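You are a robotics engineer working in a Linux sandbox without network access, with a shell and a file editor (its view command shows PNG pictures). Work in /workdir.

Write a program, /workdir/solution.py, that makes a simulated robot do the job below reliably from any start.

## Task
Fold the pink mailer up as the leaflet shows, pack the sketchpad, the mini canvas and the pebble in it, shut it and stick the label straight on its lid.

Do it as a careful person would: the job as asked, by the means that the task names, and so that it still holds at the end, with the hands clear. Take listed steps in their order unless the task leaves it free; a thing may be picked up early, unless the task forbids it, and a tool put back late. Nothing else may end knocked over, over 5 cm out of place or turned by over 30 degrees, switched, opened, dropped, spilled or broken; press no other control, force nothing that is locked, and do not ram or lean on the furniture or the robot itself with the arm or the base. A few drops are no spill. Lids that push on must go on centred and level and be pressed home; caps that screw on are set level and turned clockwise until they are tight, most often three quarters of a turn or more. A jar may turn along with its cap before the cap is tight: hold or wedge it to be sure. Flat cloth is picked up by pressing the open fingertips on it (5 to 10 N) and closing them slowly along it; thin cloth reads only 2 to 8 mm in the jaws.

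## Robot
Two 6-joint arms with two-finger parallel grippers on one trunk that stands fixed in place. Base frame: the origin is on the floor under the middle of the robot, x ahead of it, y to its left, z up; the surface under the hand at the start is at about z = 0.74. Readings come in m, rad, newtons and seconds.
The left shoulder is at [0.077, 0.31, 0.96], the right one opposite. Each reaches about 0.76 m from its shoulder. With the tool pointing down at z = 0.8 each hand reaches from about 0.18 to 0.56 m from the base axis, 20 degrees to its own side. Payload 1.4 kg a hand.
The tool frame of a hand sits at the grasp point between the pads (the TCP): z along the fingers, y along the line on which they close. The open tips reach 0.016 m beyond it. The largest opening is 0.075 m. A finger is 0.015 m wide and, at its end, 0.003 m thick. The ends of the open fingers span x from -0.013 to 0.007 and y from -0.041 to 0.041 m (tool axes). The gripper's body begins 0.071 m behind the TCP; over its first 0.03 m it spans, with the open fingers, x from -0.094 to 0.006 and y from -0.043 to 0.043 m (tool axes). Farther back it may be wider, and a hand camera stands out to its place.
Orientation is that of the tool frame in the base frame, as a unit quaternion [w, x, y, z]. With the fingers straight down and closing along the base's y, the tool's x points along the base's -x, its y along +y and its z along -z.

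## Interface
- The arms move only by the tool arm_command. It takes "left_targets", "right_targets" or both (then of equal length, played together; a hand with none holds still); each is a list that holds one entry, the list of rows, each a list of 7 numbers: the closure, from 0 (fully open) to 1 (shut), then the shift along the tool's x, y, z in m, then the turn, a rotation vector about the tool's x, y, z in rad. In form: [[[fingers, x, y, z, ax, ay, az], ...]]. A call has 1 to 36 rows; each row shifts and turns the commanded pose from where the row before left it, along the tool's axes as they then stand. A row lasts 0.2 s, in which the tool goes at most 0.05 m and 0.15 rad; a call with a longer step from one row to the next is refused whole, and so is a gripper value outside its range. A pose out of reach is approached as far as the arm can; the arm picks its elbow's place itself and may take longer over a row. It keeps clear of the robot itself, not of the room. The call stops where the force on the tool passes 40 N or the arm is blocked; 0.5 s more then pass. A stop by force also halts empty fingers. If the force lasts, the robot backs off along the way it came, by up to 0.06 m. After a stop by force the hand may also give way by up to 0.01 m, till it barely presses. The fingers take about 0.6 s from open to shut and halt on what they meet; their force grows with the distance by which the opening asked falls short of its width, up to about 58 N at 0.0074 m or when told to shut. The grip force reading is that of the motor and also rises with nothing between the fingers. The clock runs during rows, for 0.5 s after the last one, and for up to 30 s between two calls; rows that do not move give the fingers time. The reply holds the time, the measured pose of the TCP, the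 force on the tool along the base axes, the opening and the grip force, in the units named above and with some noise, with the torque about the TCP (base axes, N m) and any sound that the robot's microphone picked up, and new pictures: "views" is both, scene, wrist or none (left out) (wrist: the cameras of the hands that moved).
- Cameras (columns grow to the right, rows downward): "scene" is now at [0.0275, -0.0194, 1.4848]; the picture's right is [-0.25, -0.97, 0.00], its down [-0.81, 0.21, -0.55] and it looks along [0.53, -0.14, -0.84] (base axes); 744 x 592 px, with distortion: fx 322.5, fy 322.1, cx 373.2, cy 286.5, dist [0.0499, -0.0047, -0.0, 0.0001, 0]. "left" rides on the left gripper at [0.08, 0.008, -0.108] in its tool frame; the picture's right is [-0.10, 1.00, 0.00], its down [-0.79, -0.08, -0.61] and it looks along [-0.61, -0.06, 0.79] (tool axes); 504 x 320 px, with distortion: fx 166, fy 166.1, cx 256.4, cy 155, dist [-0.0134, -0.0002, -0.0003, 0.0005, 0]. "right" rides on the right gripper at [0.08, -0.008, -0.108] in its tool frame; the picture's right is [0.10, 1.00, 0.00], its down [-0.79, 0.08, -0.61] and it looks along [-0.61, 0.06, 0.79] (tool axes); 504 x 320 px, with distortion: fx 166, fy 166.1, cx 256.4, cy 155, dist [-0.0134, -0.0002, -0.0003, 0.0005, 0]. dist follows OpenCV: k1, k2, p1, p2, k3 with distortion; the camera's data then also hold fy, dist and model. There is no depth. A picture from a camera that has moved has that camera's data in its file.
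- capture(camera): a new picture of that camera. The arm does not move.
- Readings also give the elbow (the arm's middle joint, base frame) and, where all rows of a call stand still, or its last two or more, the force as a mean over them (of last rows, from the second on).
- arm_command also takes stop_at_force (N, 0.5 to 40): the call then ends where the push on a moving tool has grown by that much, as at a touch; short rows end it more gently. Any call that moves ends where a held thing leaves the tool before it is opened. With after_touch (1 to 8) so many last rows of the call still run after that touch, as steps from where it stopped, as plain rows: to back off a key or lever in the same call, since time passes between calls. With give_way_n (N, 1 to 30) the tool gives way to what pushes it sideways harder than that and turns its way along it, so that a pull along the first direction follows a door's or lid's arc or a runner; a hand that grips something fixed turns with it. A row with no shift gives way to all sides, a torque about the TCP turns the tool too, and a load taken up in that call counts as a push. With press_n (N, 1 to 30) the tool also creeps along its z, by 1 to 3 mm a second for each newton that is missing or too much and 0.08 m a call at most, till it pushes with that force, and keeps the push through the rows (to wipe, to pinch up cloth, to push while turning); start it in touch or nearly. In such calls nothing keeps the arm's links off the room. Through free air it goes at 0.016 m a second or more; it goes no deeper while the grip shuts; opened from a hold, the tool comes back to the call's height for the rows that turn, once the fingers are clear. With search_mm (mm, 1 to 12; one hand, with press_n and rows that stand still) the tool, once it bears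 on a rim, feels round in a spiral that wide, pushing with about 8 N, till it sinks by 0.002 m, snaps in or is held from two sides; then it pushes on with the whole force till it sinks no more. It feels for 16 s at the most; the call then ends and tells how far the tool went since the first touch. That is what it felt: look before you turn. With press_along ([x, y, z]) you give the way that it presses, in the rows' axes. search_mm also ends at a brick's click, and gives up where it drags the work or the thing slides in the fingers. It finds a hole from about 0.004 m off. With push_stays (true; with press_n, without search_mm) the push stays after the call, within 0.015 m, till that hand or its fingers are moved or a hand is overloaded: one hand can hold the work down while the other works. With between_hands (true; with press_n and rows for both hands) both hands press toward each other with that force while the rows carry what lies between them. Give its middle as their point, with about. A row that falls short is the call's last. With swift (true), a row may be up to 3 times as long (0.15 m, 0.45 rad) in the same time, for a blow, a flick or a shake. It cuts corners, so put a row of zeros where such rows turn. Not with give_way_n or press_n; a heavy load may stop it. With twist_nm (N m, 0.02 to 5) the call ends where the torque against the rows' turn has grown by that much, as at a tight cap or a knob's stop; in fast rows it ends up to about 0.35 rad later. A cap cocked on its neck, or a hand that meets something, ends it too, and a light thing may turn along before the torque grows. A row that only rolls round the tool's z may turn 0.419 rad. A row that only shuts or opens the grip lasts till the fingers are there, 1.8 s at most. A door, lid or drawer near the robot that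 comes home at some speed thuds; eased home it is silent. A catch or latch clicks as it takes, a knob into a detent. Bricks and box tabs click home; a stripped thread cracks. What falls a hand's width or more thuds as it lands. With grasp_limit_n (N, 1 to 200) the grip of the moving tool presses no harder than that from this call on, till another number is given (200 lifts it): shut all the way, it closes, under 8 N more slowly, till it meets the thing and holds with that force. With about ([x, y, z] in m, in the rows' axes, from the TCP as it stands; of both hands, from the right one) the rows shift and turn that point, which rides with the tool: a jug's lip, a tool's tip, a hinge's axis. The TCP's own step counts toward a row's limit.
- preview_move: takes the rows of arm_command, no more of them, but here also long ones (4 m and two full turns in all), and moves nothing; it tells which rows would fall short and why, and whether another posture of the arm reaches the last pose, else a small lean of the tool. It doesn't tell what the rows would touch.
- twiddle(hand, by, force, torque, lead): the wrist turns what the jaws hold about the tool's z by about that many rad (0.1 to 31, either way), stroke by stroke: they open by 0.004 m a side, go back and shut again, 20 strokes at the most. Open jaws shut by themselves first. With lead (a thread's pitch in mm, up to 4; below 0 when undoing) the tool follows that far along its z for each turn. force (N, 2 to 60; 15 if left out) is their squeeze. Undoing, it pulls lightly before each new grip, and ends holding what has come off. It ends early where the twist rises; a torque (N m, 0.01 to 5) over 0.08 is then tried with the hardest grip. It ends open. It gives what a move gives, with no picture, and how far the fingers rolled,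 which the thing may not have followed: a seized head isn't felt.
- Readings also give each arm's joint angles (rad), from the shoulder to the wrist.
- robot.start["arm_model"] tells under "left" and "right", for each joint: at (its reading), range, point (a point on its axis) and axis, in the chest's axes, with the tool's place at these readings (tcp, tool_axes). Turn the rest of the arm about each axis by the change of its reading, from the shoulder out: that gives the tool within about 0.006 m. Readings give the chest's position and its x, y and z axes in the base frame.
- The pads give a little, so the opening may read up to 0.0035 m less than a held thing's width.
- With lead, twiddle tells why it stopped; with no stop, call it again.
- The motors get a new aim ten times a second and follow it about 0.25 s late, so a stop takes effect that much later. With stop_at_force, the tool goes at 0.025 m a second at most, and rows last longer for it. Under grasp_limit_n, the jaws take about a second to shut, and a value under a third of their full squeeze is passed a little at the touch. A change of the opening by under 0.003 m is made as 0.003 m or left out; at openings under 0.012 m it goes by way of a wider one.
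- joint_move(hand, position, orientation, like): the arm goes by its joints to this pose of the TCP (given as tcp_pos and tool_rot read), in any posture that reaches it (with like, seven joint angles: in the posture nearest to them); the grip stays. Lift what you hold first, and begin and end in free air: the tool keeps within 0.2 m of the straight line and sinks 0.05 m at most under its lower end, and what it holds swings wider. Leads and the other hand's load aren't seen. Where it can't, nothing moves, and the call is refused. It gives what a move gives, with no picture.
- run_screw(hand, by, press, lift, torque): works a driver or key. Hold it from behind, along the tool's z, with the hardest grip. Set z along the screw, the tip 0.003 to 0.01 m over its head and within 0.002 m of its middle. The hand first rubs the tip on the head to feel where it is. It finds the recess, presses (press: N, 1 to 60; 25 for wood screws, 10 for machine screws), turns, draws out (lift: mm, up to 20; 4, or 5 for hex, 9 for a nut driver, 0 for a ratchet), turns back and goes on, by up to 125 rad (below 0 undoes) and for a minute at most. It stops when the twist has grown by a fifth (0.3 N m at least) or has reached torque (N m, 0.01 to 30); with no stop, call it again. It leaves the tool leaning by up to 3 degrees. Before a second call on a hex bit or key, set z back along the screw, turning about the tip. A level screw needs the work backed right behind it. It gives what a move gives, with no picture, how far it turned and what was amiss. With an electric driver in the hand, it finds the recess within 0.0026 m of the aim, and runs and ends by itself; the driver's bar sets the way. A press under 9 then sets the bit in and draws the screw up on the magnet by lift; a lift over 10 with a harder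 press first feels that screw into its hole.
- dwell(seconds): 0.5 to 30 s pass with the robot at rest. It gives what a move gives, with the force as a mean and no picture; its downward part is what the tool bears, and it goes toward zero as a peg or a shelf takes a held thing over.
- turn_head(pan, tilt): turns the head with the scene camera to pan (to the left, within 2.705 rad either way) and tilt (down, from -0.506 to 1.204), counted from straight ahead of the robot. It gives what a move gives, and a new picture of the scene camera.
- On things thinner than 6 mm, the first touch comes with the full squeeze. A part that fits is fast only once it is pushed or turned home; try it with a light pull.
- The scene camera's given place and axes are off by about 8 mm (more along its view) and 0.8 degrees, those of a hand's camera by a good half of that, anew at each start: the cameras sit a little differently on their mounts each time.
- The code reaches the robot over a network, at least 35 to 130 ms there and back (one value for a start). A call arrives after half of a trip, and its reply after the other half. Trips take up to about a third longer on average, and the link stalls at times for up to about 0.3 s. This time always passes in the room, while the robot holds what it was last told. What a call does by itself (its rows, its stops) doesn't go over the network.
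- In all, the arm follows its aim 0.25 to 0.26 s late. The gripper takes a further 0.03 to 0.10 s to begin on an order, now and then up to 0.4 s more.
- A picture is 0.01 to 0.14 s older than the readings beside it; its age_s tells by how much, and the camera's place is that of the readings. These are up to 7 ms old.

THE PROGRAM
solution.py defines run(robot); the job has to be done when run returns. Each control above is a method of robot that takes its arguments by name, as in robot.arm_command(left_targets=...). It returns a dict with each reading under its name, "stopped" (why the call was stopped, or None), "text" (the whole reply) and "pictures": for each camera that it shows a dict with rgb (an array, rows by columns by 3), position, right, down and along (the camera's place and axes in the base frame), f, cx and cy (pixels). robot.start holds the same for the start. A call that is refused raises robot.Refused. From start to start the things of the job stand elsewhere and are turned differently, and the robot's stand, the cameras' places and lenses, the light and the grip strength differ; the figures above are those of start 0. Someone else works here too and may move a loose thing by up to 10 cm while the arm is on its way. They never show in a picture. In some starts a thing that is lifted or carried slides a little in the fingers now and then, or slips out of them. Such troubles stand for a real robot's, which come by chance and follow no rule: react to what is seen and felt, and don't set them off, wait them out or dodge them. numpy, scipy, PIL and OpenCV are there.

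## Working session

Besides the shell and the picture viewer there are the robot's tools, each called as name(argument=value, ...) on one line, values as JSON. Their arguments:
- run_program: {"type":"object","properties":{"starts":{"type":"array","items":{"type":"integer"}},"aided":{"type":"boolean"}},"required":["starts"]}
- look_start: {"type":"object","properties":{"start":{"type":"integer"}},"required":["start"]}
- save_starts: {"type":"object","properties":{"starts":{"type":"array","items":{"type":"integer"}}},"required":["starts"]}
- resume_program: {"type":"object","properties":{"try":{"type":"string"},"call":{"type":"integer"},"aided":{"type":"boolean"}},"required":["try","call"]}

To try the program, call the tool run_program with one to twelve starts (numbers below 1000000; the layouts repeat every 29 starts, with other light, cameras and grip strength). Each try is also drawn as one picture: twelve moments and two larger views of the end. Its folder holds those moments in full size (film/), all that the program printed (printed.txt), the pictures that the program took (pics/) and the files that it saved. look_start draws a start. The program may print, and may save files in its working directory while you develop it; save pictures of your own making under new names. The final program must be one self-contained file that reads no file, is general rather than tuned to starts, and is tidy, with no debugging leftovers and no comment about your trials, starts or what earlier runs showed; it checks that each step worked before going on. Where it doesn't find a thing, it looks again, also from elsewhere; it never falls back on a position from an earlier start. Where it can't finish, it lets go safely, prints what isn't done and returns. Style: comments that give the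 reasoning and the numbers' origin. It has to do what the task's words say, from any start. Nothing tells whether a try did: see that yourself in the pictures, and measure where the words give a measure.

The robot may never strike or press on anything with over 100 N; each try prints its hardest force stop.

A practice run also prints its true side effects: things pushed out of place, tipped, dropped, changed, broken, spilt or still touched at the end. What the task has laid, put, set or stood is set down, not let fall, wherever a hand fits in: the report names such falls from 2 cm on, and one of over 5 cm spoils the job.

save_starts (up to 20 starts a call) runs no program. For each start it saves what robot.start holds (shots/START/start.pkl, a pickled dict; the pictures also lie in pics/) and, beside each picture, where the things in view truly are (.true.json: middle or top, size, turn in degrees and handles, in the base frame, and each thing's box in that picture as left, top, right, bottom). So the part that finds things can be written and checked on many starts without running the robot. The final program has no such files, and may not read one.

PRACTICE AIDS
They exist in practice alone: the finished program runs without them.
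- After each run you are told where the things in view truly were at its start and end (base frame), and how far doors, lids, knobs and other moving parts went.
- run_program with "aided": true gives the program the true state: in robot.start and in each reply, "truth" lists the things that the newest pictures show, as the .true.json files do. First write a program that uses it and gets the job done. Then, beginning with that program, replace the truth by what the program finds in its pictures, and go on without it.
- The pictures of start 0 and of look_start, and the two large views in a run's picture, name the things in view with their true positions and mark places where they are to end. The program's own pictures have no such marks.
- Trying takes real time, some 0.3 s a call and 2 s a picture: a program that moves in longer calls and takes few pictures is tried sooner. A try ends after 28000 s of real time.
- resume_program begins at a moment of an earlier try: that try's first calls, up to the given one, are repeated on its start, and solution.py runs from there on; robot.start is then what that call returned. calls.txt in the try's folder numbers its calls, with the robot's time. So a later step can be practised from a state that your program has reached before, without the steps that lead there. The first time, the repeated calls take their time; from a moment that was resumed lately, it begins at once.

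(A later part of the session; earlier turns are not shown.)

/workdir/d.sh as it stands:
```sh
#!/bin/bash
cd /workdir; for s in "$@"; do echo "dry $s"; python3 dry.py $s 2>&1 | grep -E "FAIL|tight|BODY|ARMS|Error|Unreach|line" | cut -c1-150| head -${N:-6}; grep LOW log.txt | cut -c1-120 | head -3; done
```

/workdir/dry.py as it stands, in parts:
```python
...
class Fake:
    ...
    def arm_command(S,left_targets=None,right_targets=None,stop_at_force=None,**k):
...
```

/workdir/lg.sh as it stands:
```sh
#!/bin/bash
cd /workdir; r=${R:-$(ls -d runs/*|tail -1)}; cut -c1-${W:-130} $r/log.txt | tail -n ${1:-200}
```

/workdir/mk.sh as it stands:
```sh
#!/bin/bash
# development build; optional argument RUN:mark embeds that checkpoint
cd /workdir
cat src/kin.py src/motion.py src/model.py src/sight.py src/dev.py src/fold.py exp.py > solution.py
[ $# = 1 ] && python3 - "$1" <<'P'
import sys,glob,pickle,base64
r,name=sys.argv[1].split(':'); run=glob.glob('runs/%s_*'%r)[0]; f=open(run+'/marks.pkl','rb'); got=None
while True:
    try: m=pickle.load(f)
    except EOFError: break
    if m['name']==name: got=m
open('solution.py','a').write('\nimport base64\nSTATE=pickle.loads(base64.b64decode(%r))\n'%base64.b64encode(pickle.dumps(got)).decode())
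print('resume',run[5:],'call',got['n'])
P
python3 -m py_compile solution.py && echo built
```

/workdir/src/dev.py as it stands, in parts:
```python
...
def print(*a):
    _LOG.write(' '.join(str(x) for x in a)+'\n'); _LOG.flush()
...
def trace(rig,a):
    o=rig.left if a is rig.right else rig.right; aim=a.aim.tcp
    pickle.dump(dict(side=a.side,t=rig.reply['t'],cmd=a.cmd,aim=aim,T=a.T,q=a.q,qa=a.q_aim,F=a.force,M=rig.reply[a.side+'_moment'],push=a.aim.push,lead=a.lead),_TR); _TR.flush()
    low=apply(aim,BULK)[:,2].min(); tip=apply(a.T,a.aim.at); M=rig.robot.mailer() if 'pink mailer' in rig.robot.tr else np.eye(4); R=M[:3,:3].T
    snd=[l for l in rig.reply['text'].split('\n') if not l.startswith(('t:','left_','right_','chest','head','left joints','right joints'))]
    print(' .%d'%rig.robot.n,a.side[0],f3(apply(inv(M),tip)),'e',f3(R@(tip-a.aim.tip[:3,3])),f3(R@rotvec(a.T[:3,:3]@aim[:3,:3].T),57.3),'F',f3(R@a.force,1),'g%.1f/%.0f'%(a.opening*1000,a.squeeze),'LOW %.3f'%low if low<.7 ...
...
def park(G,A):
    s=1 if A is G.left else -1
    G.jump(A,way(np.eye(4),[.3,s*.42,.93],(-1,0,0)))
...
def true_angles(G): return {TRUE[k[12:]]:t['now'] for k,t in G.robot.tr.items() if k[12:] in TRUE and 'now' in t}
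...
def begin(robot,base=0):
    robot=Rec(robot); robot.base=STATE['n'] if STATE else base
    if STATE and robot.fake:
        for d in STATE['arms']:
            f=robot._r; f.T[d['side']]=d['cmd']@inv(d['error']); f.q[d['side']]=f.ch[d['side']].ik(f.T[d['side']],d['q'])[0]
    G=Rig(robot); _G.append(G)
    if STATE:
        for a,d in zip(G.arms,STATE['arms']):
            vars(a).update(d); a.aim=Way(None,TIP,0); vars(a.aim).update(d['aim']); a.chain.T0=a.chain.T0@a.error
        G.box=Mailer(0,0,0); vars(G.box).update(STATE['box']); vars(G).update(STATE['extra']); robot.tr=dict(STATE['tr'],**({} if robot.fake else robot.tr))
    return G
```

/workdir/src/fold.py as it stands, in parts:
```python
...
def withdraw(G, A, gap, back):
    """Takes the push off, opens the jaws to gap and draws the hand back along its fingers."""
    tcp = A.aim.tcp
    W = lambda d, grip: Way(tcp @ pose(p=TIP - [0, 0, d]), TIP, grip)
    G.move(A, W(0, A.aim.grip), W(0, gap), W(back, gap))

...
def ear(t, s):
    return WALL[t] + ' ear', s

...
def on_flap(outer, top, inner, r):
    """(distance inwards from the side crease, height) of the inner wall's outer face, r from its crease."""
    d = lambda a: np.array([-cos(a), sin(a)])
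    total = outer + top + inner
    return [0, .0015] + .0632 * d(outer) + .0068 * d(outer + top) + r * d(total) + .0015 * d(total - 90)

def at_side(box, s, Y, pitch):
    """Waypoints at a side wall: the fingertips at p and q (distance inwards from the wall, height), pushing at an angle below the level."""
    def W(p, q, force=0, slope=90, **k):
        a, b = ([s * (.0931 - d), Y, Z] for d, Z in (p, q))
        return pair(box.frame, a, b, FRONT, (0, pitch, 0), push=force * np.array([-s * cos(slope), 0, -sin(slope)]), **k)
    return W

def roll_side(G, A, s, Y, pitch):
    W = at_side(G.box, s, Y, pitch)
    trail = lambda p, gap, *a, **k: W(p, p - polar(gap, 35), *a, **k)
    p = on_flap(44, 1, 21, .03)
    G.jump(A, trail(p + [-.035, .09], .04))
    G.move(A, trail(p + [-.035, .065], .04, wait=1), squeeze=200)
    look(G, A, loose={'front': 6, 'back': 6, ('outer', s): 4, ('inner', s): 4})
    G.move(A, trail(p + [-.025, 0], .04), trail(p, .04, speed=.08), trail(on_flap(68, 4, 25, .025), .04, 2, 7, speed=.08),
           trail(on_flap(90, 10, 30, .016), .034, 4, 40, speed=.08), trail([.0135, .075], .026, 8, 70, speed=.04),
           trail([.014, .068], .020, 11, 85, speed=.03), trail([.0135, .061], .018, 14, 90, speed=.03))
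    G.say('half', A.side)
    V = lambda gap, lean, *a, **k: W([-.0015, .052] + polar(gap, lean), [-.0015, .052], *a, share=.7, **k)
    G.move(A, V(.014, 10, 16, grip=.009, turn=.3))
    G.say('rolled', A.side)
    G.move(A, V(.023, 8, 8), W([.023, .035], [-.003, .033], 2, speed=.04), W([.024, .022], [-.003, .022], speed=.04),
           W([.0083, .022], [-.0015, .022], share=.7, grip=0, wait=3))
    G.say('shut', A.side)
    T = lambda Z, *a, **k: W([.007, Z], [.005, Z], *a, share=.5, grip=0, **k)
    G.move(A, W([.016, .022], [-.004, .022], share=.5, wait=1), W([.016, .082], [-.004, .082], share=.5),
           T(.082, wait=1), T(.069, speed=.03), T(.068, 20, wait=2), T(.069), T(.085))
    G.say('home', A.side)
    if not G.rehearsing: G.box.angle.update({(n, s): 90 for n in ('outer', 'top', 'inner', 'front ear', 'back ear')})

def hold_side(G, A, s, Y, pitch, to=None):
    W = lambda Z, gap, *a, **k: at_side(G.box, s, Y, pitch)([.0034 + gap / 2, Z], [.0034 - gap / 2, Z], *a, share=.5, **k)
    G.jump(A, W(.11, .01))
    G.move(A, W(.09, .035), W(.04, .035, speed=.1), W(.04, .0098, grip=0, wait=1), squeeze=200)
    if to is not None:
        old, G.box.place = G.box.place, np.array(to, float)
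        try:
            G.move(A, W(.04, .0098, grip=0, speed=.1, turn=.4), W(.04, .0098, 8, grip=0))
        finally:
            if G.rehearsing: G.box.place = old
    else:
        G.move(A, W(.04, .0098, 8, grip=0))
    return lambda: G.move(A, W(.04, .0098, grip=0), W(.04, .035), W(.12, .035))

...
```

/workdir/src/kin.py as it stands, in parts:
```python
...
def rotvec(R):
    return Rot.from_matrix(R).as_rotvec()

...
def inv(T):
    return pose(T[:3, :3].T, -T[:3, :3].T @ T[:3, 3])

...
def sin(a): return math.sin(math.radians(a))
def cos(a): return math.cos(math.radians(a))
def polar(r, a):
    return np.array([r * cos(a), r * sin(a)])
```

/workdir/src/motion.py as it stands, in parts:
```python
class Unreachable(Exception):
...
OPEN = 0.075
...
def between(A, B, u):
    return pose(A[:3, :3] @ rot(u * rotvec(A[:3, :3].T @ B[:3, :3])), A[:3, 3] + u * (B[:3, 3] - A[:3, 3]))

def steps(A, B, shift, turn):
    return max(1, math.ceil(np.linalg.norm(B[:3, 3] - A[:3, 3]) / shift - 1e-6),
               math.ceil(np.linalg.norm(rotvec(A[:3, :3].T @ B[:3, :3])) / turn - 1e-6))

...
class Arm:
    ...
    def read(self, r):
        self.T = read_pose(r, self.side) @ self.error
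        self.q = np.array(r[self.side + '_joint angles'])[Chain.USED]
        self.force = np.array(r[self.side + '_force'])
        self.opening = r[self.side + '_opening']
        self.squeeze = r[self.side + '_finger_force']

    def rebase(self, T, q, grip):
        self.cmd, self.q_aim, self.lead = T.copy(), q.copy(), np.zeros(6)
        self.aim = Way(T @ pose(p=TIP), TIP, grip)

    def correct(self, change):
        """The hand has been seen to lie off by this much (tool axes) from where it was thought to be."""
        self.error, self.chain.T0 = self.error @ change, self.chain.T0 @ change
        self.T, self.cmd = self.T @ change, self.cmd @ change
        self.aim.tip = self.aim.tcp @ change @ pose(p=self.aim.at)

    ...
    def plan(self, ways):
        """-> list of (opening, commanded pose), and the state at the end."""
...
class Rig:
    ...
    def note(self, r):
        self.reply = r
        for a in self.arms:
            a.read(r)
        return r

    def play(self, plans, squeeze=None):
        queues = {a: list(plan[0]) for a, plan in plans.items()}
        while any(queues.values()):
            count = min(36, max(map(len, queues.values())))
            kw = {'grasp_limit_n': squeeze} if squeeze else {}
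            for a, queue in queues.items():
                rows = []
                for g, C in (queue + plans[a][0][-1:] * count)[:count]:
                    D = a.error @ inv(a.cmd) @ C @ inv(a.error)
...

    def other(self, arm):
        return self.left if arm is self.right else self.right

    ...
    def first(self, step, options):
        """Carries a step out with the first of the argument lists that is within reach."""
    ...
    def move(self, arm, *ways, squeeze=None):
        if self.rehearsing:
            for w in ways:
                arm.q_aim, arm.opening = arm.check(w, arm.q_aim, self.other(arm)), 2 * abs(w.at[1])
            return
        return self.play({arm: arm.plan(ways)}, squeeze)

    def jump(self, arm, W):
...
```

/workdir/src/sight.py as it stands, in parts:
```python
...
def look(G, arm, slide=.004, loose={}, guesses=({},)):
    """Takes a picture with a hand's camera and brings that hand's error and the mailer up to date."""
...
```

```bash
cd /workdir; W=170 ./lg.sh
```

```text
roll_side ['left', -1, -0.012, -25]
 .1 l [-205 -15 153] e [-1 -3 -3] [-1 0 0] F [-0 1 1] g29.8/0  
 .2 l [-188 -15 137] e [-0 -3 -5] [-1 -0 0] F [2 -1 -0] g39.9/0  
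look3 l  181/102 dm[-8 -3 -2] E[2 4 1][1 2 -2] front=92(92) back=90(91) Lo=38 Li=20(21)
 .4 l [-73 -21 61] e [0 -7 -0] [-2 -1 0] F [-2 -0 16] g18.4/4  
half LBE=90 LFE=90 LIW=48 LLW=-1 LOW=90 LWT=68 RBE=88 RFE=89 RIW=19 RLW=-1 ROW=42 RWT=1 m=[406 -123 741]/-127.0/0
SLIP
 .7 l [-84 -23 49] e [1 -6 -4] [-1 1 0] F [0 1 15] g10.8/22  
rolled FW=85 LBE=90 LFE=89 LIW=99 LOW=89 LWT=73 RBE=80 RFE=86 RIW=19 RLW=-1 ROW=42 RWT=1 m=[407 -126 741]/-127.0/0
 .9 l [-86 -28 19] e [1 -10 -3] [-2 -1 0] F [-1 -1 0] g8.4/56  
shut FW=84 LBE=90 LFE=90 LIW=116 LOW=90 LWT=64 RBE=80 RFE=87 RIW=19 RLW=-1 ROW=41 RWT=1 m=[407 -126 743]/-128.0/1
 .11 l [-78 -28 52] e [-16 -29 -33] [-7 4 2] F [1 3 -5] g8.6/53  
home FW=82 LBE=90 LFE=90 LIW=121 LOW=90 LWT=59 RBE=72 RFE=72 RIW=19 RLW=-1 ROW=31 RWT=1 m=[405 -99 757]/-127.0/8
 .13 r [104 11 189] e [-9 7 28] [4 3 0] F [0 0 -0] g61.2/0  
 .14 r [307 97 190] e [-0 -1 0] [0 0 0] F [1 -1 -1] g61.2/0  
left done BW=82 FW=82 L=-2 LBE=90 LFE=90 LIW=119 LLW=-1 LOW=90 LWT=61 RBE=76 RFE=72 RIW=19 m=[407 -116 781]/-127.0/3
MARK left 203
hold_side ['left', -1, -0.012, -25, (0.42, -0.15, -90)]
 .16 l [-81 -29 98] e [-3 -5 -12] [-2 1 0] F [0 0 -1] g8.4/52  
 .17 l [-78 -28 39] e [4 -1 -1] [-0 -1 -1] F [-1 1 2] g17.1/49  
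 .18 l [-81 -39 34] e [5 -8 -6] [-2 -1 0] F [-2 -2 5] g8.6/56  
roll_side ['right', 1, -0.012, -22]
 .19 r [210 -28 157] e [-1 -2 1] [-0 -0 0] F [-1 -1 0] g61.2/0  
 .20 r [195 -28 142] e [-1 -1 -0] [-0 0 -0] F [0 -0 0] g40.1/0  
look21 r  176/122 dm[-14 -2 -0] E[1 0 -1][-1 -0 -2] front=89(81) back=78(81) Lt=90(57) Li=90(123) Ro=43 Ri=19(18)
SLIP
 .23 r [86 -37 53] e [3 -8 -8] [-2 -2 -0] F [-0 -0 15] g16.9/5  
half FW=82 LBE=90 LFE=90 LIW=122 LOW=90 LWT=57 RBE=89 RFE=89 RIW=-20 ROW=88 RWT=-8 m=[440 -146 742]/-91.0/0
 .25 r [96 -39 49] e [2 -10 -4] [-2 -1 1] F [1 -1 17] g11.0/8  
rolled FW=82 LBE=90 LFE=90 LIW=122 LOW=90 LWT=57 RBE=90 RFE=90 RIW=-4 RLW=-1 ROW=90 m=[440 -146 742]/-91.0/0
 .27 r [95 -35 50] e [1 -1 28] [0 -1 2] F [1 -8 26] g5.1/56  
shut BW=82 FW=82 LBE=90 LFE=90 LIW=122 LOW=90 LWT=57 RBE=90 RFE=90 RIW=2 RLW=-1 ROW=90 RWT=5 m=[444 -146 743]/-90.0/1
 .29 r [95 -40 78] e [8 -7 -7] [-2 -3 1] F [1 0 -2] g2.1/56  
home FW=82 LBE=90 LFE=90 LIW=122 LOW=90 LWT=58 RBE=89 RFE=89 RIW=2 RLW=-1 ROW=88 RWT=4 m=[443 -148 743]/-90.0/1
 .31 l [-63 -29 150] e [12 8 30] [3 -6 0] F [0 0 -0] g34.8/0  
 .32 r [160 2 157] e [2 1 -2] [0 -1 -0] F [0 -0 -0] g30.0/0  
 .33 l [-410 -337 189] e [-2 1 -1] [-0 0 0] F [-1 1 0] g34.8/0  
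 .34 r [359 3 190] e [-0 -1 -0] [0 -0 -0] F [-1 -0 0] g30.0/0  
box FW=52 RBE=80 RFE=80 RIW=3 RLW=-1 ROW=48 RWT=3 m=[443 -90 781]/-114.0/42
MARK end 223
real 94
```

```bash
cd /workdir
python3 - <<'P'
s=open('src/motion.py').read()
a=s.index("    def play(self, plans"); b=s.index("    def other(self")
s=s[:a]+'''    def play(self, arm, ways, squeeze):
        rows, state = arm.plan(ways)
        queues = {arm: rows}
        while queues:
            count = min(36, max(map(len, queues.values())))
            kw = {'grasp_limit_n': squeeze} if squeeze and len(queues) == 1 else {}
            for a, queue in queues.items():
                kw[a.side + '_targets'] = [[a.row(*step) for step in (queue + queue[-1:] * count)[:count]]]
            r = self.note(self.robot.arm_command(**kw))
            # Card that slides out from between the pads ends a call as a lost grip does, and both hands stop pushing.
            slipped = re.search(r'row (\\d+).*left the tool', r['stopped'] or '')
            if slipped:
                print('SLIP')
                queues = {a: a.resume(queues.get(a, [])[int(slipped[1]):] or [(a.grip, a.cmd)]) for a in self.arms}
            elif r['stopped'] or 'out of reach' in r['text']:
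                for a in self.arms if r['stopped'] else queues:
                    a.rebase(a.T, a.q, a.grip)
                trace(self, arm)
                raise Unreachable(r['stopped'] or r['text'][r['text'].index('out of reach'):][:160])
            else:
                queues = {a: queue[count:] for a, queue in queues.items() if queue[count:]}
        arm.aim, arm.q_aim, arm.lead = state
        trace(self, arm)
        return r

'''+s[b:]
s=s.replace("return self.play({arm: arm.plan(ways)}, squeeze)","return self.play(arm, ways, squeeze)")
s=s.replace("""        self.cmd, self.q_aim, self.lead = T.copy(), q.copy(), np.zeros(6)
""","""        self.cmd, self.grip, self.q_aim, self.lead = T.copy(), grip, q.copy(), np.zeros(6)
""")
s=s.replace("""    def correct(self, change):""","""    def row(self, grip, goal):
        step = self.error @ inv(self.cmd) @ goal @ inv(self.error)
        self.grip, self.cmd = grip, goal
        return [float(np.clip(1 - grip / OPEN, 0, 1))] + step[:3, 3].tolist() + rotvec(step[:3, :3]).tolist()

    def resume(self, queue):
        \"\"\"The rest of a move that was stopped, led in from where the hand has been left.\"\"\"
        (grip, goal), self.cmd = queue[0], self.T
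        count = steps(self.T, goal, .03, .12)
        return [(grip, between(self.T, goal, (k + 1) / count)) for k in range(count)] + queue[1:]

    def correct(self, change):""")
open('src/motion.py','w').write(s)
s=open('src/dev.py').read()
s=s.replace("a.chain.T0=a.chain.T0@a.error","a.chain.T0=a.chain.T0@a.error; a.grip=d.get('grip',a.aim.grip)")
open('src/dev.py','w').write(s)
P
cat > exp.py <<'E'
def roll2(G, A, s, Y, pitch):
    W = at_side(G.box, s, Y, pitch)
    trail = lambda p, gap, *a, **k: W(p, p - polar(gap, 35), *a, **k)
    p = on_flap(44, 1, 21, .03)
    G.jump(A, trail(p + [-.035, .09], .04))
    G.move(A, trail(p + [-.035, .065], .04, wait=1), squeeze=200)
    look(G, A, loose={'front': 6, 'back': 6, ('outer', s): 4, ('inner', s): 4})
    G.move(A, trail(p + [-.025, 0], .04), trail(p, .04, speed=.08), trail(on_flap(68, 4, 25, .025), .04, 2, 7, speed=.08),
           trail(on_flap(90, 10, 30, .016), .034, 4, 40, speed=.08), trail([.0145, .075], .028, 8, 70, speed=.04),
           trail([.015, .066], .022, 12, 85, speed=.03), W([.017, .055], [-.002, .048], 12, speed=.03), W([.019, .038], [-.002, .038], 3, speed=.04))
    G.say('down', A.side)
    V = lambda Z, lean, *a, **k: W([-.0015, Z] + polar(.0098 * cos(lean) + (.067 - Z) * sin(lean), lean), [-.0015, Z], *a, share=.7, **k)
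    G.move(A, V(.038, 0, 2, grip=0, wait=2))
    G.say('shut', A.side); G.mark('shut')
    G.move(A, V(.038, 0, 6, grip=0, wait=1), V(.036, 5, 14, grip=0, turn=.3), V(.034, 15, 16, grip=0, turn=.3), squeeze=7)
    G.say('15', A.side)
    G.move(A, V(.032, 30, 18, grip=0, turn=.3))
    G.say('30', A.side)
    G.move(A, V(.032, 30, 20, grip=0, wait=1), V(.034, 15, 20, grip=0, turn=.3), squeeze=200)
    G.say('back', A.side)
    G.move(A, V(.034, 15, grip=0), W([.024, .036], [-.003, .034], share=.7))
    G.say('eased', A.side)
@guarded
def run(robot):
    G=begin(robot); L,R=G.arms
    G.first(roll2,[(L,-1,-.012,p) for p in (-18,-25,-32)])
E
./mk.sh 038:alone; MAILER=.4,-.123,-127 timeout 200 ./d.sh 7; grep -E "STOP|roll|no" log.txt
```

```text
resume 038_start7 call 188
built
dry 7
  no [-1, -0.012, -18] left hand: [0.521 0.057 0.908]
roll2 ['left', -1, -0.012, -25]
```

resume_program(try="038_start7", call=188, aided=true)

```text
start 7: the program ran to its end; ended at 378 s after 15 calls; force stops 0; side effects: mailer right front ear is still touched; mailer right back ear is still touched; mailer left side is still touched; mailer left inner is still touched; mailer flap is still touched; picture: runs/045_start7/film.png
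truly, at the start (base frame, m): pink mailer middle [0.429, -0.146, 0.741], turned -77.0 degrees; sketchpad middle [0.447, 0.382, 0.754], turned -40.0 degrees; pink mailer inside top [0.433, -0.145, 0.743], turned -77.0 degrees; mini canvas middle [0.537, 0.363, 0.754], turned -124.0 degrees; pebble middle [0.487, 0.3, 0.755], turned 52.0 degrees; label middle [0.614, 0.251, 0.821], turned -128.0 degrees; pink mailer left front ear middle [0.316, -0.053, 0.741], turned to -0.0 degrees (shut 90.0, open 0.0); pink mailer left wall top middle [0.394, 0.01, 0.741], turned to 0.0 degrees (shut 90.0, open 0.0); pink mailer left inner wall middle [0.386, 0.043, 0.741], turned to 0.0 degrees (shut 90.0, open 0.0); pink mailer left outer wall middle [0.401, -0.024, 0.741], turned to -0.0 degrees (shut 90.0, open 0.0); pink mailer front wall middle [0.341, -0.166, 0.741], turned to 0.0 degrees (shut 90.0, open 0.0); pink mailer left back ear middle [0.49, -0.013, 0.741], turned to 0.0 degrees (shut 90.0, open 0.0); pink mailer back wall middle [0.518, -0.126, 0.741], turned to -0.0 degrees (shut 90.0, open 0.0); pink mailer right front ear middle [0.368, -0.279, 0.741], turned to -0.0 degrees (shut 90.0, open 0.0); pink mailer left lid wing middle [0.581, -0.003, 0.741], turned to 0.0 degrees (shut 90.0, open 0.0); pink mailer right outer wall middle [0.457, -0.268, 0.741], turned to -0.0 degrees (shut 90.0, open 0.0)
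truly, at the end (base frame, m): pink mailer middle [0.406, -0.123, 0.742], turned -128.0 degrees; sketchpad middle [0.447, 0.382, 0.754], turned -40.0 degrees; pink mailer inside top [0.409, -0.126, 0.743], turned -128.0 degrees; label middle [0.614, 0.251, 0.821], turned -128.0 degrees; pink mailer left inner wall middle [0.451, -0.064, 0.782], turned to 93.0 degrees (shut 90.0, open 0.0); pink mailer left front ear middle [0.435, -0.032, 0.771], turned to 89.5 degrees (shut 90.0, open 0.0); pink mailer left wall top middle [0.462, -0.05, 0.807], turned to 58.9 degrees (shut 90.0, open 0.0); pink mailer left outer wall middle [0.463, -0.048, 0.774], turned to 88.1 degrees (shut 90.0, open 0.0); pink mailer right front ear middle [0.325, -0.175, 0.771], turned to 89.6 degrees (shut 90.0, open 0.0); pink mailer right wall top middle [0.318, -0.237, 0.786], turned to 0.8 degrees (shut 90.0, open 0.0); pink mailer right outer wall middle [0.334, -0.216, 0.762], turned to 41.5 degrees (shut 90.0, open 0.0); pink mailer right back ear middle [0.376, -0.215, 0.771], turned to 88.5 degrees (shut 90.0, open 0.0); pink mailer right inner wall middle [0.308, -0.251, 0.815], turned to 18.8 degrees (shut 90.0, open 0.0); pink mailer right lid wing middle [0.389, -0.243, 0.863], turned to -1.4 degrees (shut 90.0, open 0.0); pink mailer front wall middle [0.359, -0.088, 0.773], turned to 91.4 degrees (shut 90.0, open 0.0); pink mailer left lid wing middle [0.517, -0.076, 0.863], turned to -0.7 degrees (shut 90.0, open 0.0)
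truly, parts that move: pink mailer left front ear turns from 90 (shut) to 0 (open) degrees: -0 at the start, -0 to 90 on the way, 89.5 at the end; pink mailer left wall top turns from 90 (shut) to 0 (open) degrees: 0 at the start, 0 to 72 on the way, 58.9 at the end; pink mailer left inner wall turns from 90 (shut) to 0 (open) degrees: 0 at the start, 0 to 116.8 on the way, 93 at the end; pink mailer left outer wall turns from 90 (shut) to 0 (open) degrees: -0 at the start, -0 to 90.4 on the way, 88.1 at the end; pink mailer front wall turns from 90 (shut) to 0 (open) degrees: 0 at the start, 0 to 92 on the way, 91.4 at the end; pink mailer left back ear turns from 90 (shut) to 0 (open) degrees: 0 at the start, 0 to 90 on the way, 89.5 at the end; pink mailer back wall turns from 90 (shut) to 0 (open) degrees: -0 at the start, -0 to 91.4 on the way, 91.4 at the end; pink mailer right front ear turns from 90 (shut) to 0 (open) degrees: -0 at the start, -0 to 89.6 on the way, 89.6 at the end
```

```bash
cd /workdir; W=170 ./lg.sh | sed 's/LBE=.*LIW/LIW/; s/RBE.*//'
```

```text
roll2 ['left', -1, -0.012, -25]
 .1 l [-206 -16 154] e [-2 -3 -2] [-0 0 0] F [1 -1 1] g29.8/0  
 .2 l [-188 -14 139] e [0 -1 -3] [-0 0 0] F [-0 1 2] g39.9/0  
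look3 l  175/101 dm[-8 -3 -2] E[2 4 2][1 2 -2] front=92(92) back=90(91) Lo=38 Li=20(21)
 .4 l [-65 -12 54] e [2 2 16] [1 -0 -0] F [-0 -2 8] g19.8/2  
down FW=91 LIW=88 LOW=90 LWT=67 
 .6 l [-83 -13 49] e [1 3 11] [1 -1 1] F [-0 -0 8] g8.2/56  
shut LIW=117 LLW=-1 LOW=90 LWT=63 
MARK shut 195
 .8 l [-85 -16 36] e [-2 -0 1] [1 1 -0] F [0 0 16] g14.4/11  
15 FW=91 LIW=108 LOW=90 LWT=63 
 .10 l [-84 -17 29] e [-3 -1 -7] [-0 2 -1] F [1 -2 17] g23.2/11  
30 FW=91 LIW=96 LOW=88 LWT=64 
 .12 l [-85 -17 32] e [-2 -1 -4] [0 3 -1] F [2 2 19] g12.9/53  
back FW=91 LIW=102 LOW=89 LWT=72 
 .14 l [-79 -12 39] e [2 3 5] [1 -0 -0] F [-1 -1 0] g27.6/1  
eased FW=91 LIW=93 LOW=88 LWT=59 
MARK end 203
real 30
```

```bash
cd /workdir
cat > exp.py <<'E'
def roll2(G, A, s, Y, pitch):
    W = at_side(G.box, s, Y, pitch)
    trail = lambda p, gap, *a, **k: W(p, p - polar(gap, 35), *a, **k)
    p = on_flap(44, 1, 21, .03)
    G.jump(A, trail(p + [-.035, .09], .04))
    G.move(A, trail(p + [-.035, .065], .04, wait=1), squeeze=200)
    look(G, A, loose={'front': 6, 'back': 6, ('outer', s): 4, ('inner', s): 4})
    G.move(A, trail(p + [-.025, 0], .04), trail(p, .04, speed=.08), trail(on_flap(68, 4, 25, .025), .04, 2, 7, speed=.08),
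           trail(on_flap(90, 10, 30, .016), .034, 4, 40, speed=.08), trail([.0145, .075], .028, 8, 70, speed=.04))
    G.mark('level')
    G.move(A, trail([.013, .069], .0165, 10, 80, speed=.03))
    G.say('10', A.side)
    for f in (20,27,34):
        G.move(A, trail([.0125, .062], .0165, f, 90, share=.3, speed=.03))
        G.say(str(f), A.side)
    V = lambda gap, lean, *a, **k: W([-.0015, .052] + polar(gap, lean), [-.0015, .052], *a, share=.5, **k)
    G.move(A, V(.0135, 15, 30, turn=.3))
    G.say('rolled', A.side)
@guarded
def run(robot):
    G=begin(robot); L,R=G.arms
    G.first(roll2,[(L,-1,-.012,p) for p in (-18,-25,-32)])
E
./mk.sh 038:alone; MAILER=.4,-.123,-127 timeout 200 ./d.sh 7; grep -E "STOP|roll|no|^ \." log.txt | cut -c1-90
```

```text
resume 038_start7 call 188
built
dry 7
  no [-1, -0.012, -18] left hand: [0.521 0.057 0.908]
roll2 ['left', -1, -0.012, -25]
 .1 l [-208 -8 156] e [0 0 0] [-0 0 0] F [0 -0 0] g75.0/0  
 .2 l [-191 -9 136] e [1 -2 -6] [-1 -0 0] F [0 -0 0] g75.0/0  
 .3 l [-71 -42 30] e [8 -33 -45] [-8 2 -0] F [0 -0 0] g75.0/0  
 .4 l [-80 -48 19] e [-0 -39 -50] [-9 3 0] F [0 -0 0] g75.0/0  
 .6 l [-108 -94 -42] e [-24 -85 -101] [-19 9 1] F [0 -0 0] g75.0/0  
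 .8 l [-115 -114 -56] e [-31 -105 -115] [-23 13 1] F [0 -0 0] g75.0/0  
 .10 l [-127 -150 -78] e [-43 -141 -137] [-30 16 0] F [0 -0 0] g75.0/0  
 .12 l [-111 -153 -53] e [-23 -144 -107] [-30 8 -1] F [0 -0 0] g75.0/0  
rolled m=[400 -123 741]/-127.0/0
```

resume_program(try="038_start7", call=188, aided=true)

```text
start 7: the program ran to its end; ended at 372 s after 11 calls; force stops 0; side effects: mailer right front ear is still touched; mailer left side is still touched; mailer left inner is still touched; mailer flap is still touched; picture: runs/046_start7/film.png
truly, at the start (base frame, m): pink mailer middle [0.429, -0.146, 0.741], turned -77.0 degrees; sketchpad middle [0.447, 0.382, 0.754], turned -40.0 degrees; pink mailer inside top [0.433, -0.145, 0.743], turned -77.0 degrees; mini canvas middle [0.537, 0.363, 0.754], turned -124.0 degrees; pebble middle [0.487, 0.3, 0.755], turned 52.0 degrees; label middle [0.614, 0.251, 0.821], turned -128.0 degrees; pink mailer left front ear middle [0.316, -0.053, 0.741], turned to -0.0 degrees (shut 90.0, open 0.0); pink mailer left wall top middle [0.394, 0.01, 0.741], turned to 0.0 degrees (shut 90.0, open 0.0); pink mailer left inner wall middle [0.386, 0.043, 0.741], turned to 0.0 degrees (shut 90.0, open 0.0); pink mailer left outer wall middle [0.401, -0.024, 0.741], turned to -0.0 degrees (shut 90.0, open 0.0); pink mailer front wall middle [0.341, -0.166, 0.741], turned to 0.0 degrees (shut 90.0, open 0.0); pink mailer left back ear middle [0.49, -0.013, 0.741], turned to 0.0 degrees (shut 90.0, open 0.0); pink mailer back wall middle [0.518, -0.126, 0.741], turned to -0.0 degrees (shut 90.0, open 0.0); pink mailer right front ear middle [0.368, -0.279, 0.741], turned to -0.0 degrees (shut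 90.0, open 0.0); pink mailer left lid wing middle [0.581, -0.003, 0.741], turned to 0.0 degrees (shut 90.0, open 0.0); pink mailer right outer wall middle [0.457, -0.268, 0.741], turned to -0.0 degrees (shut 90.0, open 0.0)
truly, at the end (base frame, m): pink mailer middle [0.405, -0.125, 0.742], turned -127.0 degrees; pink mailer inside top [0.408, -0.128, 0.743], turned -127.0 degrees; pink mailer left wall top middle [0.46, -0.053, 0.804], turned to 97.7 degrees (shut 90.0, open 0.0); pink mailer left outer wall middle [0.462, -0.05, 0.773], turned to 88.8 degrees (shut 90.0, open 0.0); pink mailer left inner wall middle [0.448, -0.069, 0.778], turned to 50.8 degrees (shut 90.0, open 0.0); pink mailer right front ear middle [0.324, -0.177, 0.772], turned to 89.0 degrees (shut 90.0, open 0.0); pink mailer right wall top middle [0.318, -0.239, 0.786], turned to 0.8 degrees (shut 90.0, open 0.0); pink mailer right outer wall middle [0.334, -0.218, 0.763], turned to 41.5 degrees (shut 90.0, open 0.0); pink mailer right back ear middle [0.375, -0.217, 0.772], turned to 86.9 degrees (shut 90.0, open 0.0); pink mailer right inner wall middle [0.308, -0.253, 0.816], turned to 18.8 degrees (shut 90.0, open 0.0); pink mailer right lid wing middle [0.389, -0.245, 0.863], turned to -1.4 degrees (shut 90.0, open 0.0); pink mailer front wall middle [0.358, -0.09, 0.773], turned to 90.9 degrees (shut 90.0, open 0.0); pink mailer left lid wing middle [0.516, -0.077, 0.863], turned to -0.8 degrees (shut 90.0, open 0.0); pink mailer back wall middle [0.451, -0.161, 0.773], turned to 90.9 degrees (shut 90.0, open 0.0); pink mailer lid middle [0.452, -0.161, 0.862], turned to -2.1 degrees (shut 90.0, open 0.0); pink mailer tuck flap middle [0.454, -0.162, 0.947], turned to -0.8 degrees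 (shut 90.0, open 0.0)
truly, parts that move: pink mailer left front ear turns from 90 (shut) to 0 (open) degrees: -0 at the start, -0 to 90 on the way, 89.5 at the end; pink mailer left wall top turns from 90 (shut) to 0 (open) degrees: 0 at the start, 0 to 99 on the way, 97.7 at the end; pink mailer left inner wall turns from 90 (shut) to 0 (open) degrees: 0 at the start, 0 to 50.8 on the way, 50.8 at the end; pink mailer left outer wall turns from 90 (shut) to 0 (open) degrees: -0 at the start, -0 to 90.4 on the way, 88.8 at the end; pink mailer front wall turns from 90 (shut) to 0 (open) degrees: 0 at the start, 0 to 92 on the way, 90.9 at the end; pink mailer left back ear turns from 90 (shut) to 0 (open) degrees: 0 at the start, 0 to 90 on the way, 89.5 at the end; pink mailer back wall turns from 90 (shut) to 0 (open) degrees: -0 at the start, -0 to 91.4 on the way, 90.9 at the end; pink mailer right front ear turns from 90 (shut) to 0 (open) degrees: -0 at the start, -0 to 89.5 on the way, 89 at the end
```

```bash
cd /workdir; W=200 ./lg.sh | sed 's/LBE=.*LIW/LIW/; s/RBE.*//'
```

```text
roll2 ['left', -1, -0.012, -25]
 .1 l [-205 -15 154] e [-1 -3 -2] [-0 0 0] F [1 -0 1] g29.8/0  
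 .2 l [-188 -14 139] e [0 -1 -3] [-0 -0 -0] F [0 0 1] g39.9/0  
look3 l  174/108 dm[-8 -2 -2] E[2 4 2][1 2 -2] front=92(92) back=90(91) Lo=38 Li=21(21)
 .4 l [-71 -21 68] e [2 -7 -7] [-2 -0 0] F [-2 0 6] g27.9/1  
MARK level 192
 .5 l [-72 -22 64] e [1 -7 -5] [-2 -1 -0] F [-3 0 12] g17.5/8  
10 LIW=40 LLW=-1 LOW=90 LWT=64 
 .7 l [-79 -24 48] e [-0 -10 -11] [-3 0 0] F [1 1 19] g17.9/12  
20 LIW=49 LLW=-1 LOW=89 LWT=99 
 .9 l [-80 -26 45] e [-2 -11 -15] [-3 1 -0] F [1 1 21] g17.9/10  
27 LIW=49 LLW=-1 LOW=89 LWT=99 
 .11 l [-81 -22 49] e [0 0 0] [0 0 0] F [-0 -2 4] g18.1/17  stops so far: 1 stopped in row 1 (left hand): the arm was blocked; the commanded pose is now the measured one
STOP stopped in row 1 (left hand): the arm was blocked; the commanded pose is now the measured one
MARK end 199
real 28
```

```bash
cd /workdir
python3 - <<'P'
s=open('src/fold.py').read()
a=s.index("def roll_side"); b=s.index("def hold_side")
s=s[:a]+'''def roll_side(G, A, s, Y, pitch):
    W = at_side(G.box, s, Y, pitch)
    trail = lambda p, gap, lean, *a, **k: W(p, p - polar(gap, lean), *a, **k)
    p = on_flap(44, 1, 21, .03)
    G.jump(A, trail(p + [-.035, .09], .04, 35))
    G.move(A, trail(p + [-.035, .065], .04, 35, wait=1), squeeze=200)
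    look(G, A, loose={'front': 6, 'back': 6, ('outer', s): 4, ('inner', s): 4})
    G.move(A, trail(p + [-.025, 0], .04, 35), trail(p, .04, 35, speed=.08), trail(on_flap(68, 4, 25, .025), .04, 35, 2, 7, speed=.08),
           trail(on_flap(90, 10, 30, .016), .034, 38, 4, 40, speed=.08), trail([.0145, .075], .03, 42, 8, 70, speed=.04),
           trail([.013, .069], .0185, 42, 10, 80, speed=.03))
    G.say('ten', A.side)
    height = A.T[2, 3]
    for gap in (.0165, .0185, .0205):
        G.move(A, trail([.013, .064], gap + .002, 42, 18, share=.3, speed=.03), trail([.013, .06], gap, 33, 22, share=.3, speed=.03, turn=.3))
        G.say('dive', A.side)
        if A.T[2, 3] < height - .009:
            break
    G.move(A, trail([.012, .052], .015, 24, 18, share=.5, grip=.01, turn=.3))
    G.say('rolled', A.side)
    G.move(A, trail([.02, .055], .028, 20, 6), W([.028, .035], [-.003, .033], speed=.06), W([.03, .014], [-.003, .014], speed=.06),
           W([.0083, .014], [-.0015, .014], share=.8, grip=0, wait=3))
    G.say('shut', A.side)
    T = lambda Z, *a, **k: W([.007, Z], [.005, Z], *a, share=.5, grip=0, **k)
    G.move(A, W([.016, .014], [-.004, .014], share=.5, wait=1))
    G.say('eased', A.side)
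    G.move(A, W([.016, .082], [-.004, .082], share=.5), T(.082, wait=1), T(.069, speed=.03), T(.068, 20, wait=2), T(.069), T(.085))
    G.say('home', A.side)
    if not G.rehearsing: G.box.angle.update({(n, s): 90 for n in ('outer', 'top', 'inner', 'front ear', 'back ear')})

'''+s[b:]
open('src/fold.py','w').write(s)
P
cat > exp.py <<'E'
@guarded
def run(robot):
    G=begin(robot); L,R=G.arms
    G.first(roll_side,[(L,-1,-.012,p) for p in (-18,-25,-32)])
    if not G.robot.fake and true_angles(G)['top',-1]<85: return
    withdraw(G,R,.06,.1); park(G,R); G.say('left done','left'); G.mark('left')
    let=G.first(hold_side,[(L,-1,-.012,p,(.42,-.15,-90)) for p in (-25,-32)])
    G.box.angle.update({ear(-1,1):80,ear(1,1):80})
    G.first(roll_side,[(R,1,-.012,p) for p in (-22,-30,-15)])
    let(); withdraw(G,R,.03,.08); park(G,L); park(G,R); G.say('box','scene')
E
./mk.sh 038:alone; MAILER=.4,-.123,-127 timeout 200 ./d.sh 7; grep -E "STOP|_side|no" log.txt
```

```text
resume 038_start7 call 188
built
dry 7
  no [-1, -0.012, -18] left hand: [0.521 0.057 0.908]
roll_side ['left', -1, -0.012, -25]
hold_side ['left', -1, -0.012, -25, (0.42, -0.15, -90)]
roll_side ['right', 1, -0.012, -22]
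```

resume_program(try="038_start7", call=188, aided=true)

```text
start 7: the program ran to its end; ended at 378 s after 15 calls; force stops 0; side effects: mailer right front ear is still touched; mailer right back ear is still touched; mailer left side is still touched; mailer left inner is still touched; picture: runs/047_start7/film.png
truly, at the start (base frame, m): pink mailer middle [0.429, -0.146, 0.741], turned -77.0 degrees; sketchpad middle [0.447, 0.382, 0.754], turned -40.0 degrees; pink mailer inside top [0.433, -0.145, 0.743], turned -77.0 degrees; mini canvas middle [0.537, 0.363, 0.754], turned -124.0 degrees; pebble middle [0.487, 0.3, 0.755], turned 52.0 degrees; label middle [0.614, 0.251, 0.821], turned -128.0 degrees; pink mailer left front ear middle [0.316, -0.053, 0.741], turned to -0.0 degrees (shut 90.0, open 0.0); pink mailer left wall top middle [0.394, 0.01, 0.741], turned to 0.0 degrees (shut 90.0, open 0.0); pink mailer left inner wall middle [0.386, 0.043, 0.741], turned to 0.0 degrees (shut 90.0, open 0.0); pink mailer left outer wall middle [0.401, -0.024, 0.741], turned to -0.0 degrees (shut 90.0, open 0.0); pink mailer front wall middle [0.341, -0.166, 0.741], turned to 0.0 degrees (shut 90.0, open 0.0); pink mailer left back ear middle [0.49, -0.013, 0.741], turned to 0.0 degrees (shut 90.0, open 0.0); pink mailer back wall middle [0.518, -0.126, 0.741], turned to -0.0 degrees (shut 90.0, open 0.0); pink mailer right front ear middle [0.368, -0.279, 0.741], turned to -0.0 degrees (shut 90.0, open 0.0); pink mailer left lid wing middle [0.581, -0.003, 0.741], turned to 0.0 degrees (shut 90.0, open 0.0); pink mailer right outer wall middle [0.457, -0.268, 0.741], turned to -0.0 degrees (shut 90.0, open 0.0)
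truly, at the end (base frame, m): pink mailer middle [0.405, -0.128, 0.741], turned -128.0 degrees; sketchpad middle [0.447, 0.382, 0.754], turned -40.0 degrees; pink mailer inside top [0.408, -0.13, 0.743], turned -128.0 degrees; label middle [0.614, 0.251, 0.821], turned -128.0 degrees; pink mailer left front ear middle [0.433, -0.035, 0.773], turned to 89.4 degrees (shut 90.0, open 0.0); pink mailer left inner wall middle [0.449, -0.071, 0.785], turned to 102.9 degrees (shut 90.0, open 0.0); pink mailer left wall top middle [0.461, -0.054, 0.807], turned to 41.1 degrees (shut 90.0, open 0.0); pink mailer left outer wall middle [0.462, -0.053, 0.773], turned to 88.9 degrees (shut 90.0, open 0.0); pink mailer right front ear middle [0.323, -0.178, 0.773], turned to 89.5 degrees (shut 90.0, open 0.0); pink mailer right wall top middle [0.318, -0.241, 0.786], turned to 0.8 degrees (shut 90.0, open 0.0); pink mailer right outer wall middle [0.334, -0.22, 0.762], turned to 41.5 degrees (shut 90.0, open 0.0); pink mailer right back ear middle [0.382, -0.225, 0.777], turned to 85.1 degrees (shut 90.0, open 0.0); pink mailer right inner wall middle [0.308, -0.255, 0.815], turned to 18.8 degrees (shut 90.0, open 0.0); pink mailer front wall middle [0.357, -0.09, 0.773], turned to 86.1 degrees (shut 90.0, open 0.0); pink mailer right lid wing middle [0.413, -0.266, 0.858], turned to -1.4 degrees (shut 90.0, open 0.0); pink mailer back wall middle [0.458, -0.168, 0.772], turned to 76.1 degrees (shut 90.0, open 0.0)
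truly, parts that move: pink mailer left front ear turns from 90 (shut) to 0 (open) degrees: -0 at the start, -0 to 90.5 on the way, 89.4 at the end; pink mailer left wall top turns from 90 (shut) to 0 (open) degrees: 0 at the start, 0 to 60.5 on the way, 41.1 at the end; pink mailer left inner wall turns from 90 (shut) to 0 (open) degrees: 0 at the start, 0 to 102.9 on the way, 102.9 at the end; pink mailer left outer wall turns from 90 (shut) to 0 (open) degrees: -0 at the start, -0 to 90.4 on the way, 88.9 at the end; pink mailer front wall turns from 90 (shut) to 0 (open) degrees: 0 at the start, 0 to 92 on the way, 86.1 at the end; pink mailer left back ear turns from 90 (shut) to 0 (open) degrees: 0 at the start, 0 to 98.5 on the way, 89.2 at the end; pink mailer back wall turns from 90 (shut) to 0 (open) degrees: -0 at the start, -0 to 91.4 on the way, 76.1 at the end; pink mailer right front ear turns from 90 (shut) to 0 (open) degrees: -0 at the start, -0 to 89.5 on the way, 89.5 at the end
```

```bash
cd /workdir; W=200 ./lg.sh | sed 's/[LR][BF]E=[0-9]* //g'
```

```text
roll_side ['left', -1, -0.012, -25]
 .1 l [-205 -15 153] e [-1 -3 -3] [-1 0 0] F [-0 1 1] g29.8/0  
 .2 l [-188 -15 137] e [-0 -3 -5] [-1 -0 0] F [1 0 -0] g39.9/0  
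look3 l  184/96 dm[-8 -3 -2] E[2 4 1][1 2 -2] front=92(92) back=90(91) Lo=38 Li=21(21)
 .4 l [-72 -22 65] e [1 -8 -4] [-2 -0 -0] F [-2 -1 11] g18.8/9  
ten LIW=44 LLW=-1 LOW=90 LWT=55 RIW=19 RLW=-1 ROW=42 RWT=1 m=[406 -123 741]/-127.0/0
SLIP
 .7 l [-80 -25 57] e [2 -9 -1] [-2 -1 1] F [-0 1 24] g18.2/6  
dive FW=86 LIW=38 LOW=90 LWT=60 RIW=19 RLW=-1 ROW=42 RWT=1 m=[405 -128 741]/-127.0/0
 .9 l [-80 -26 56] e [3 -9 -1] [-3 -1 1] F [0 0 23] g19.6/7  
dive FW=86 LIW=42 LOW=90 LWT=60 RIW=19 RLW=-1 ROW=42 RWT=1 m=[405 -128 741]/-127.0/0
 .11 l [-80 -25 55] e [3 -9 -1] [-2 -1 1] F [-0 2 23] g22.0/6  
dive FW=86 LIW=45 LOW=90 LWT=59 RIW=19 RLW=-1 ROW=42 RWT=1 m=[405 -128 741]/-127.0/0
 .13 l [-81 -25 57] e [5 -7 8] [-2 -2 1] F [-3 -1 24] g12.2/26  
rolled FW=86 LIW=85 LOW=90 LWT=48 RIW=19 RLW=-1 ROW=42 RWT=1 m=[405 -128 741]/-128.0/0
 .15 l [-73 -17 40] e [0 0 0] [0 0 0] F [1 -5 13] g32.1/4  left hand out of reach, approached as far as the arm can: row 7 (row 7: the arm would meet the other arm; short by 0.005 m and 0.017 rad)
STOP out of reach, approached as far as the arm can: row 7 (row 7: the arm would meet the other arm; short by 0.005 m and 0.017 rad)
right_tcp_pos: [0.3406, -0.1989,
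MARK end 203
real 34
```

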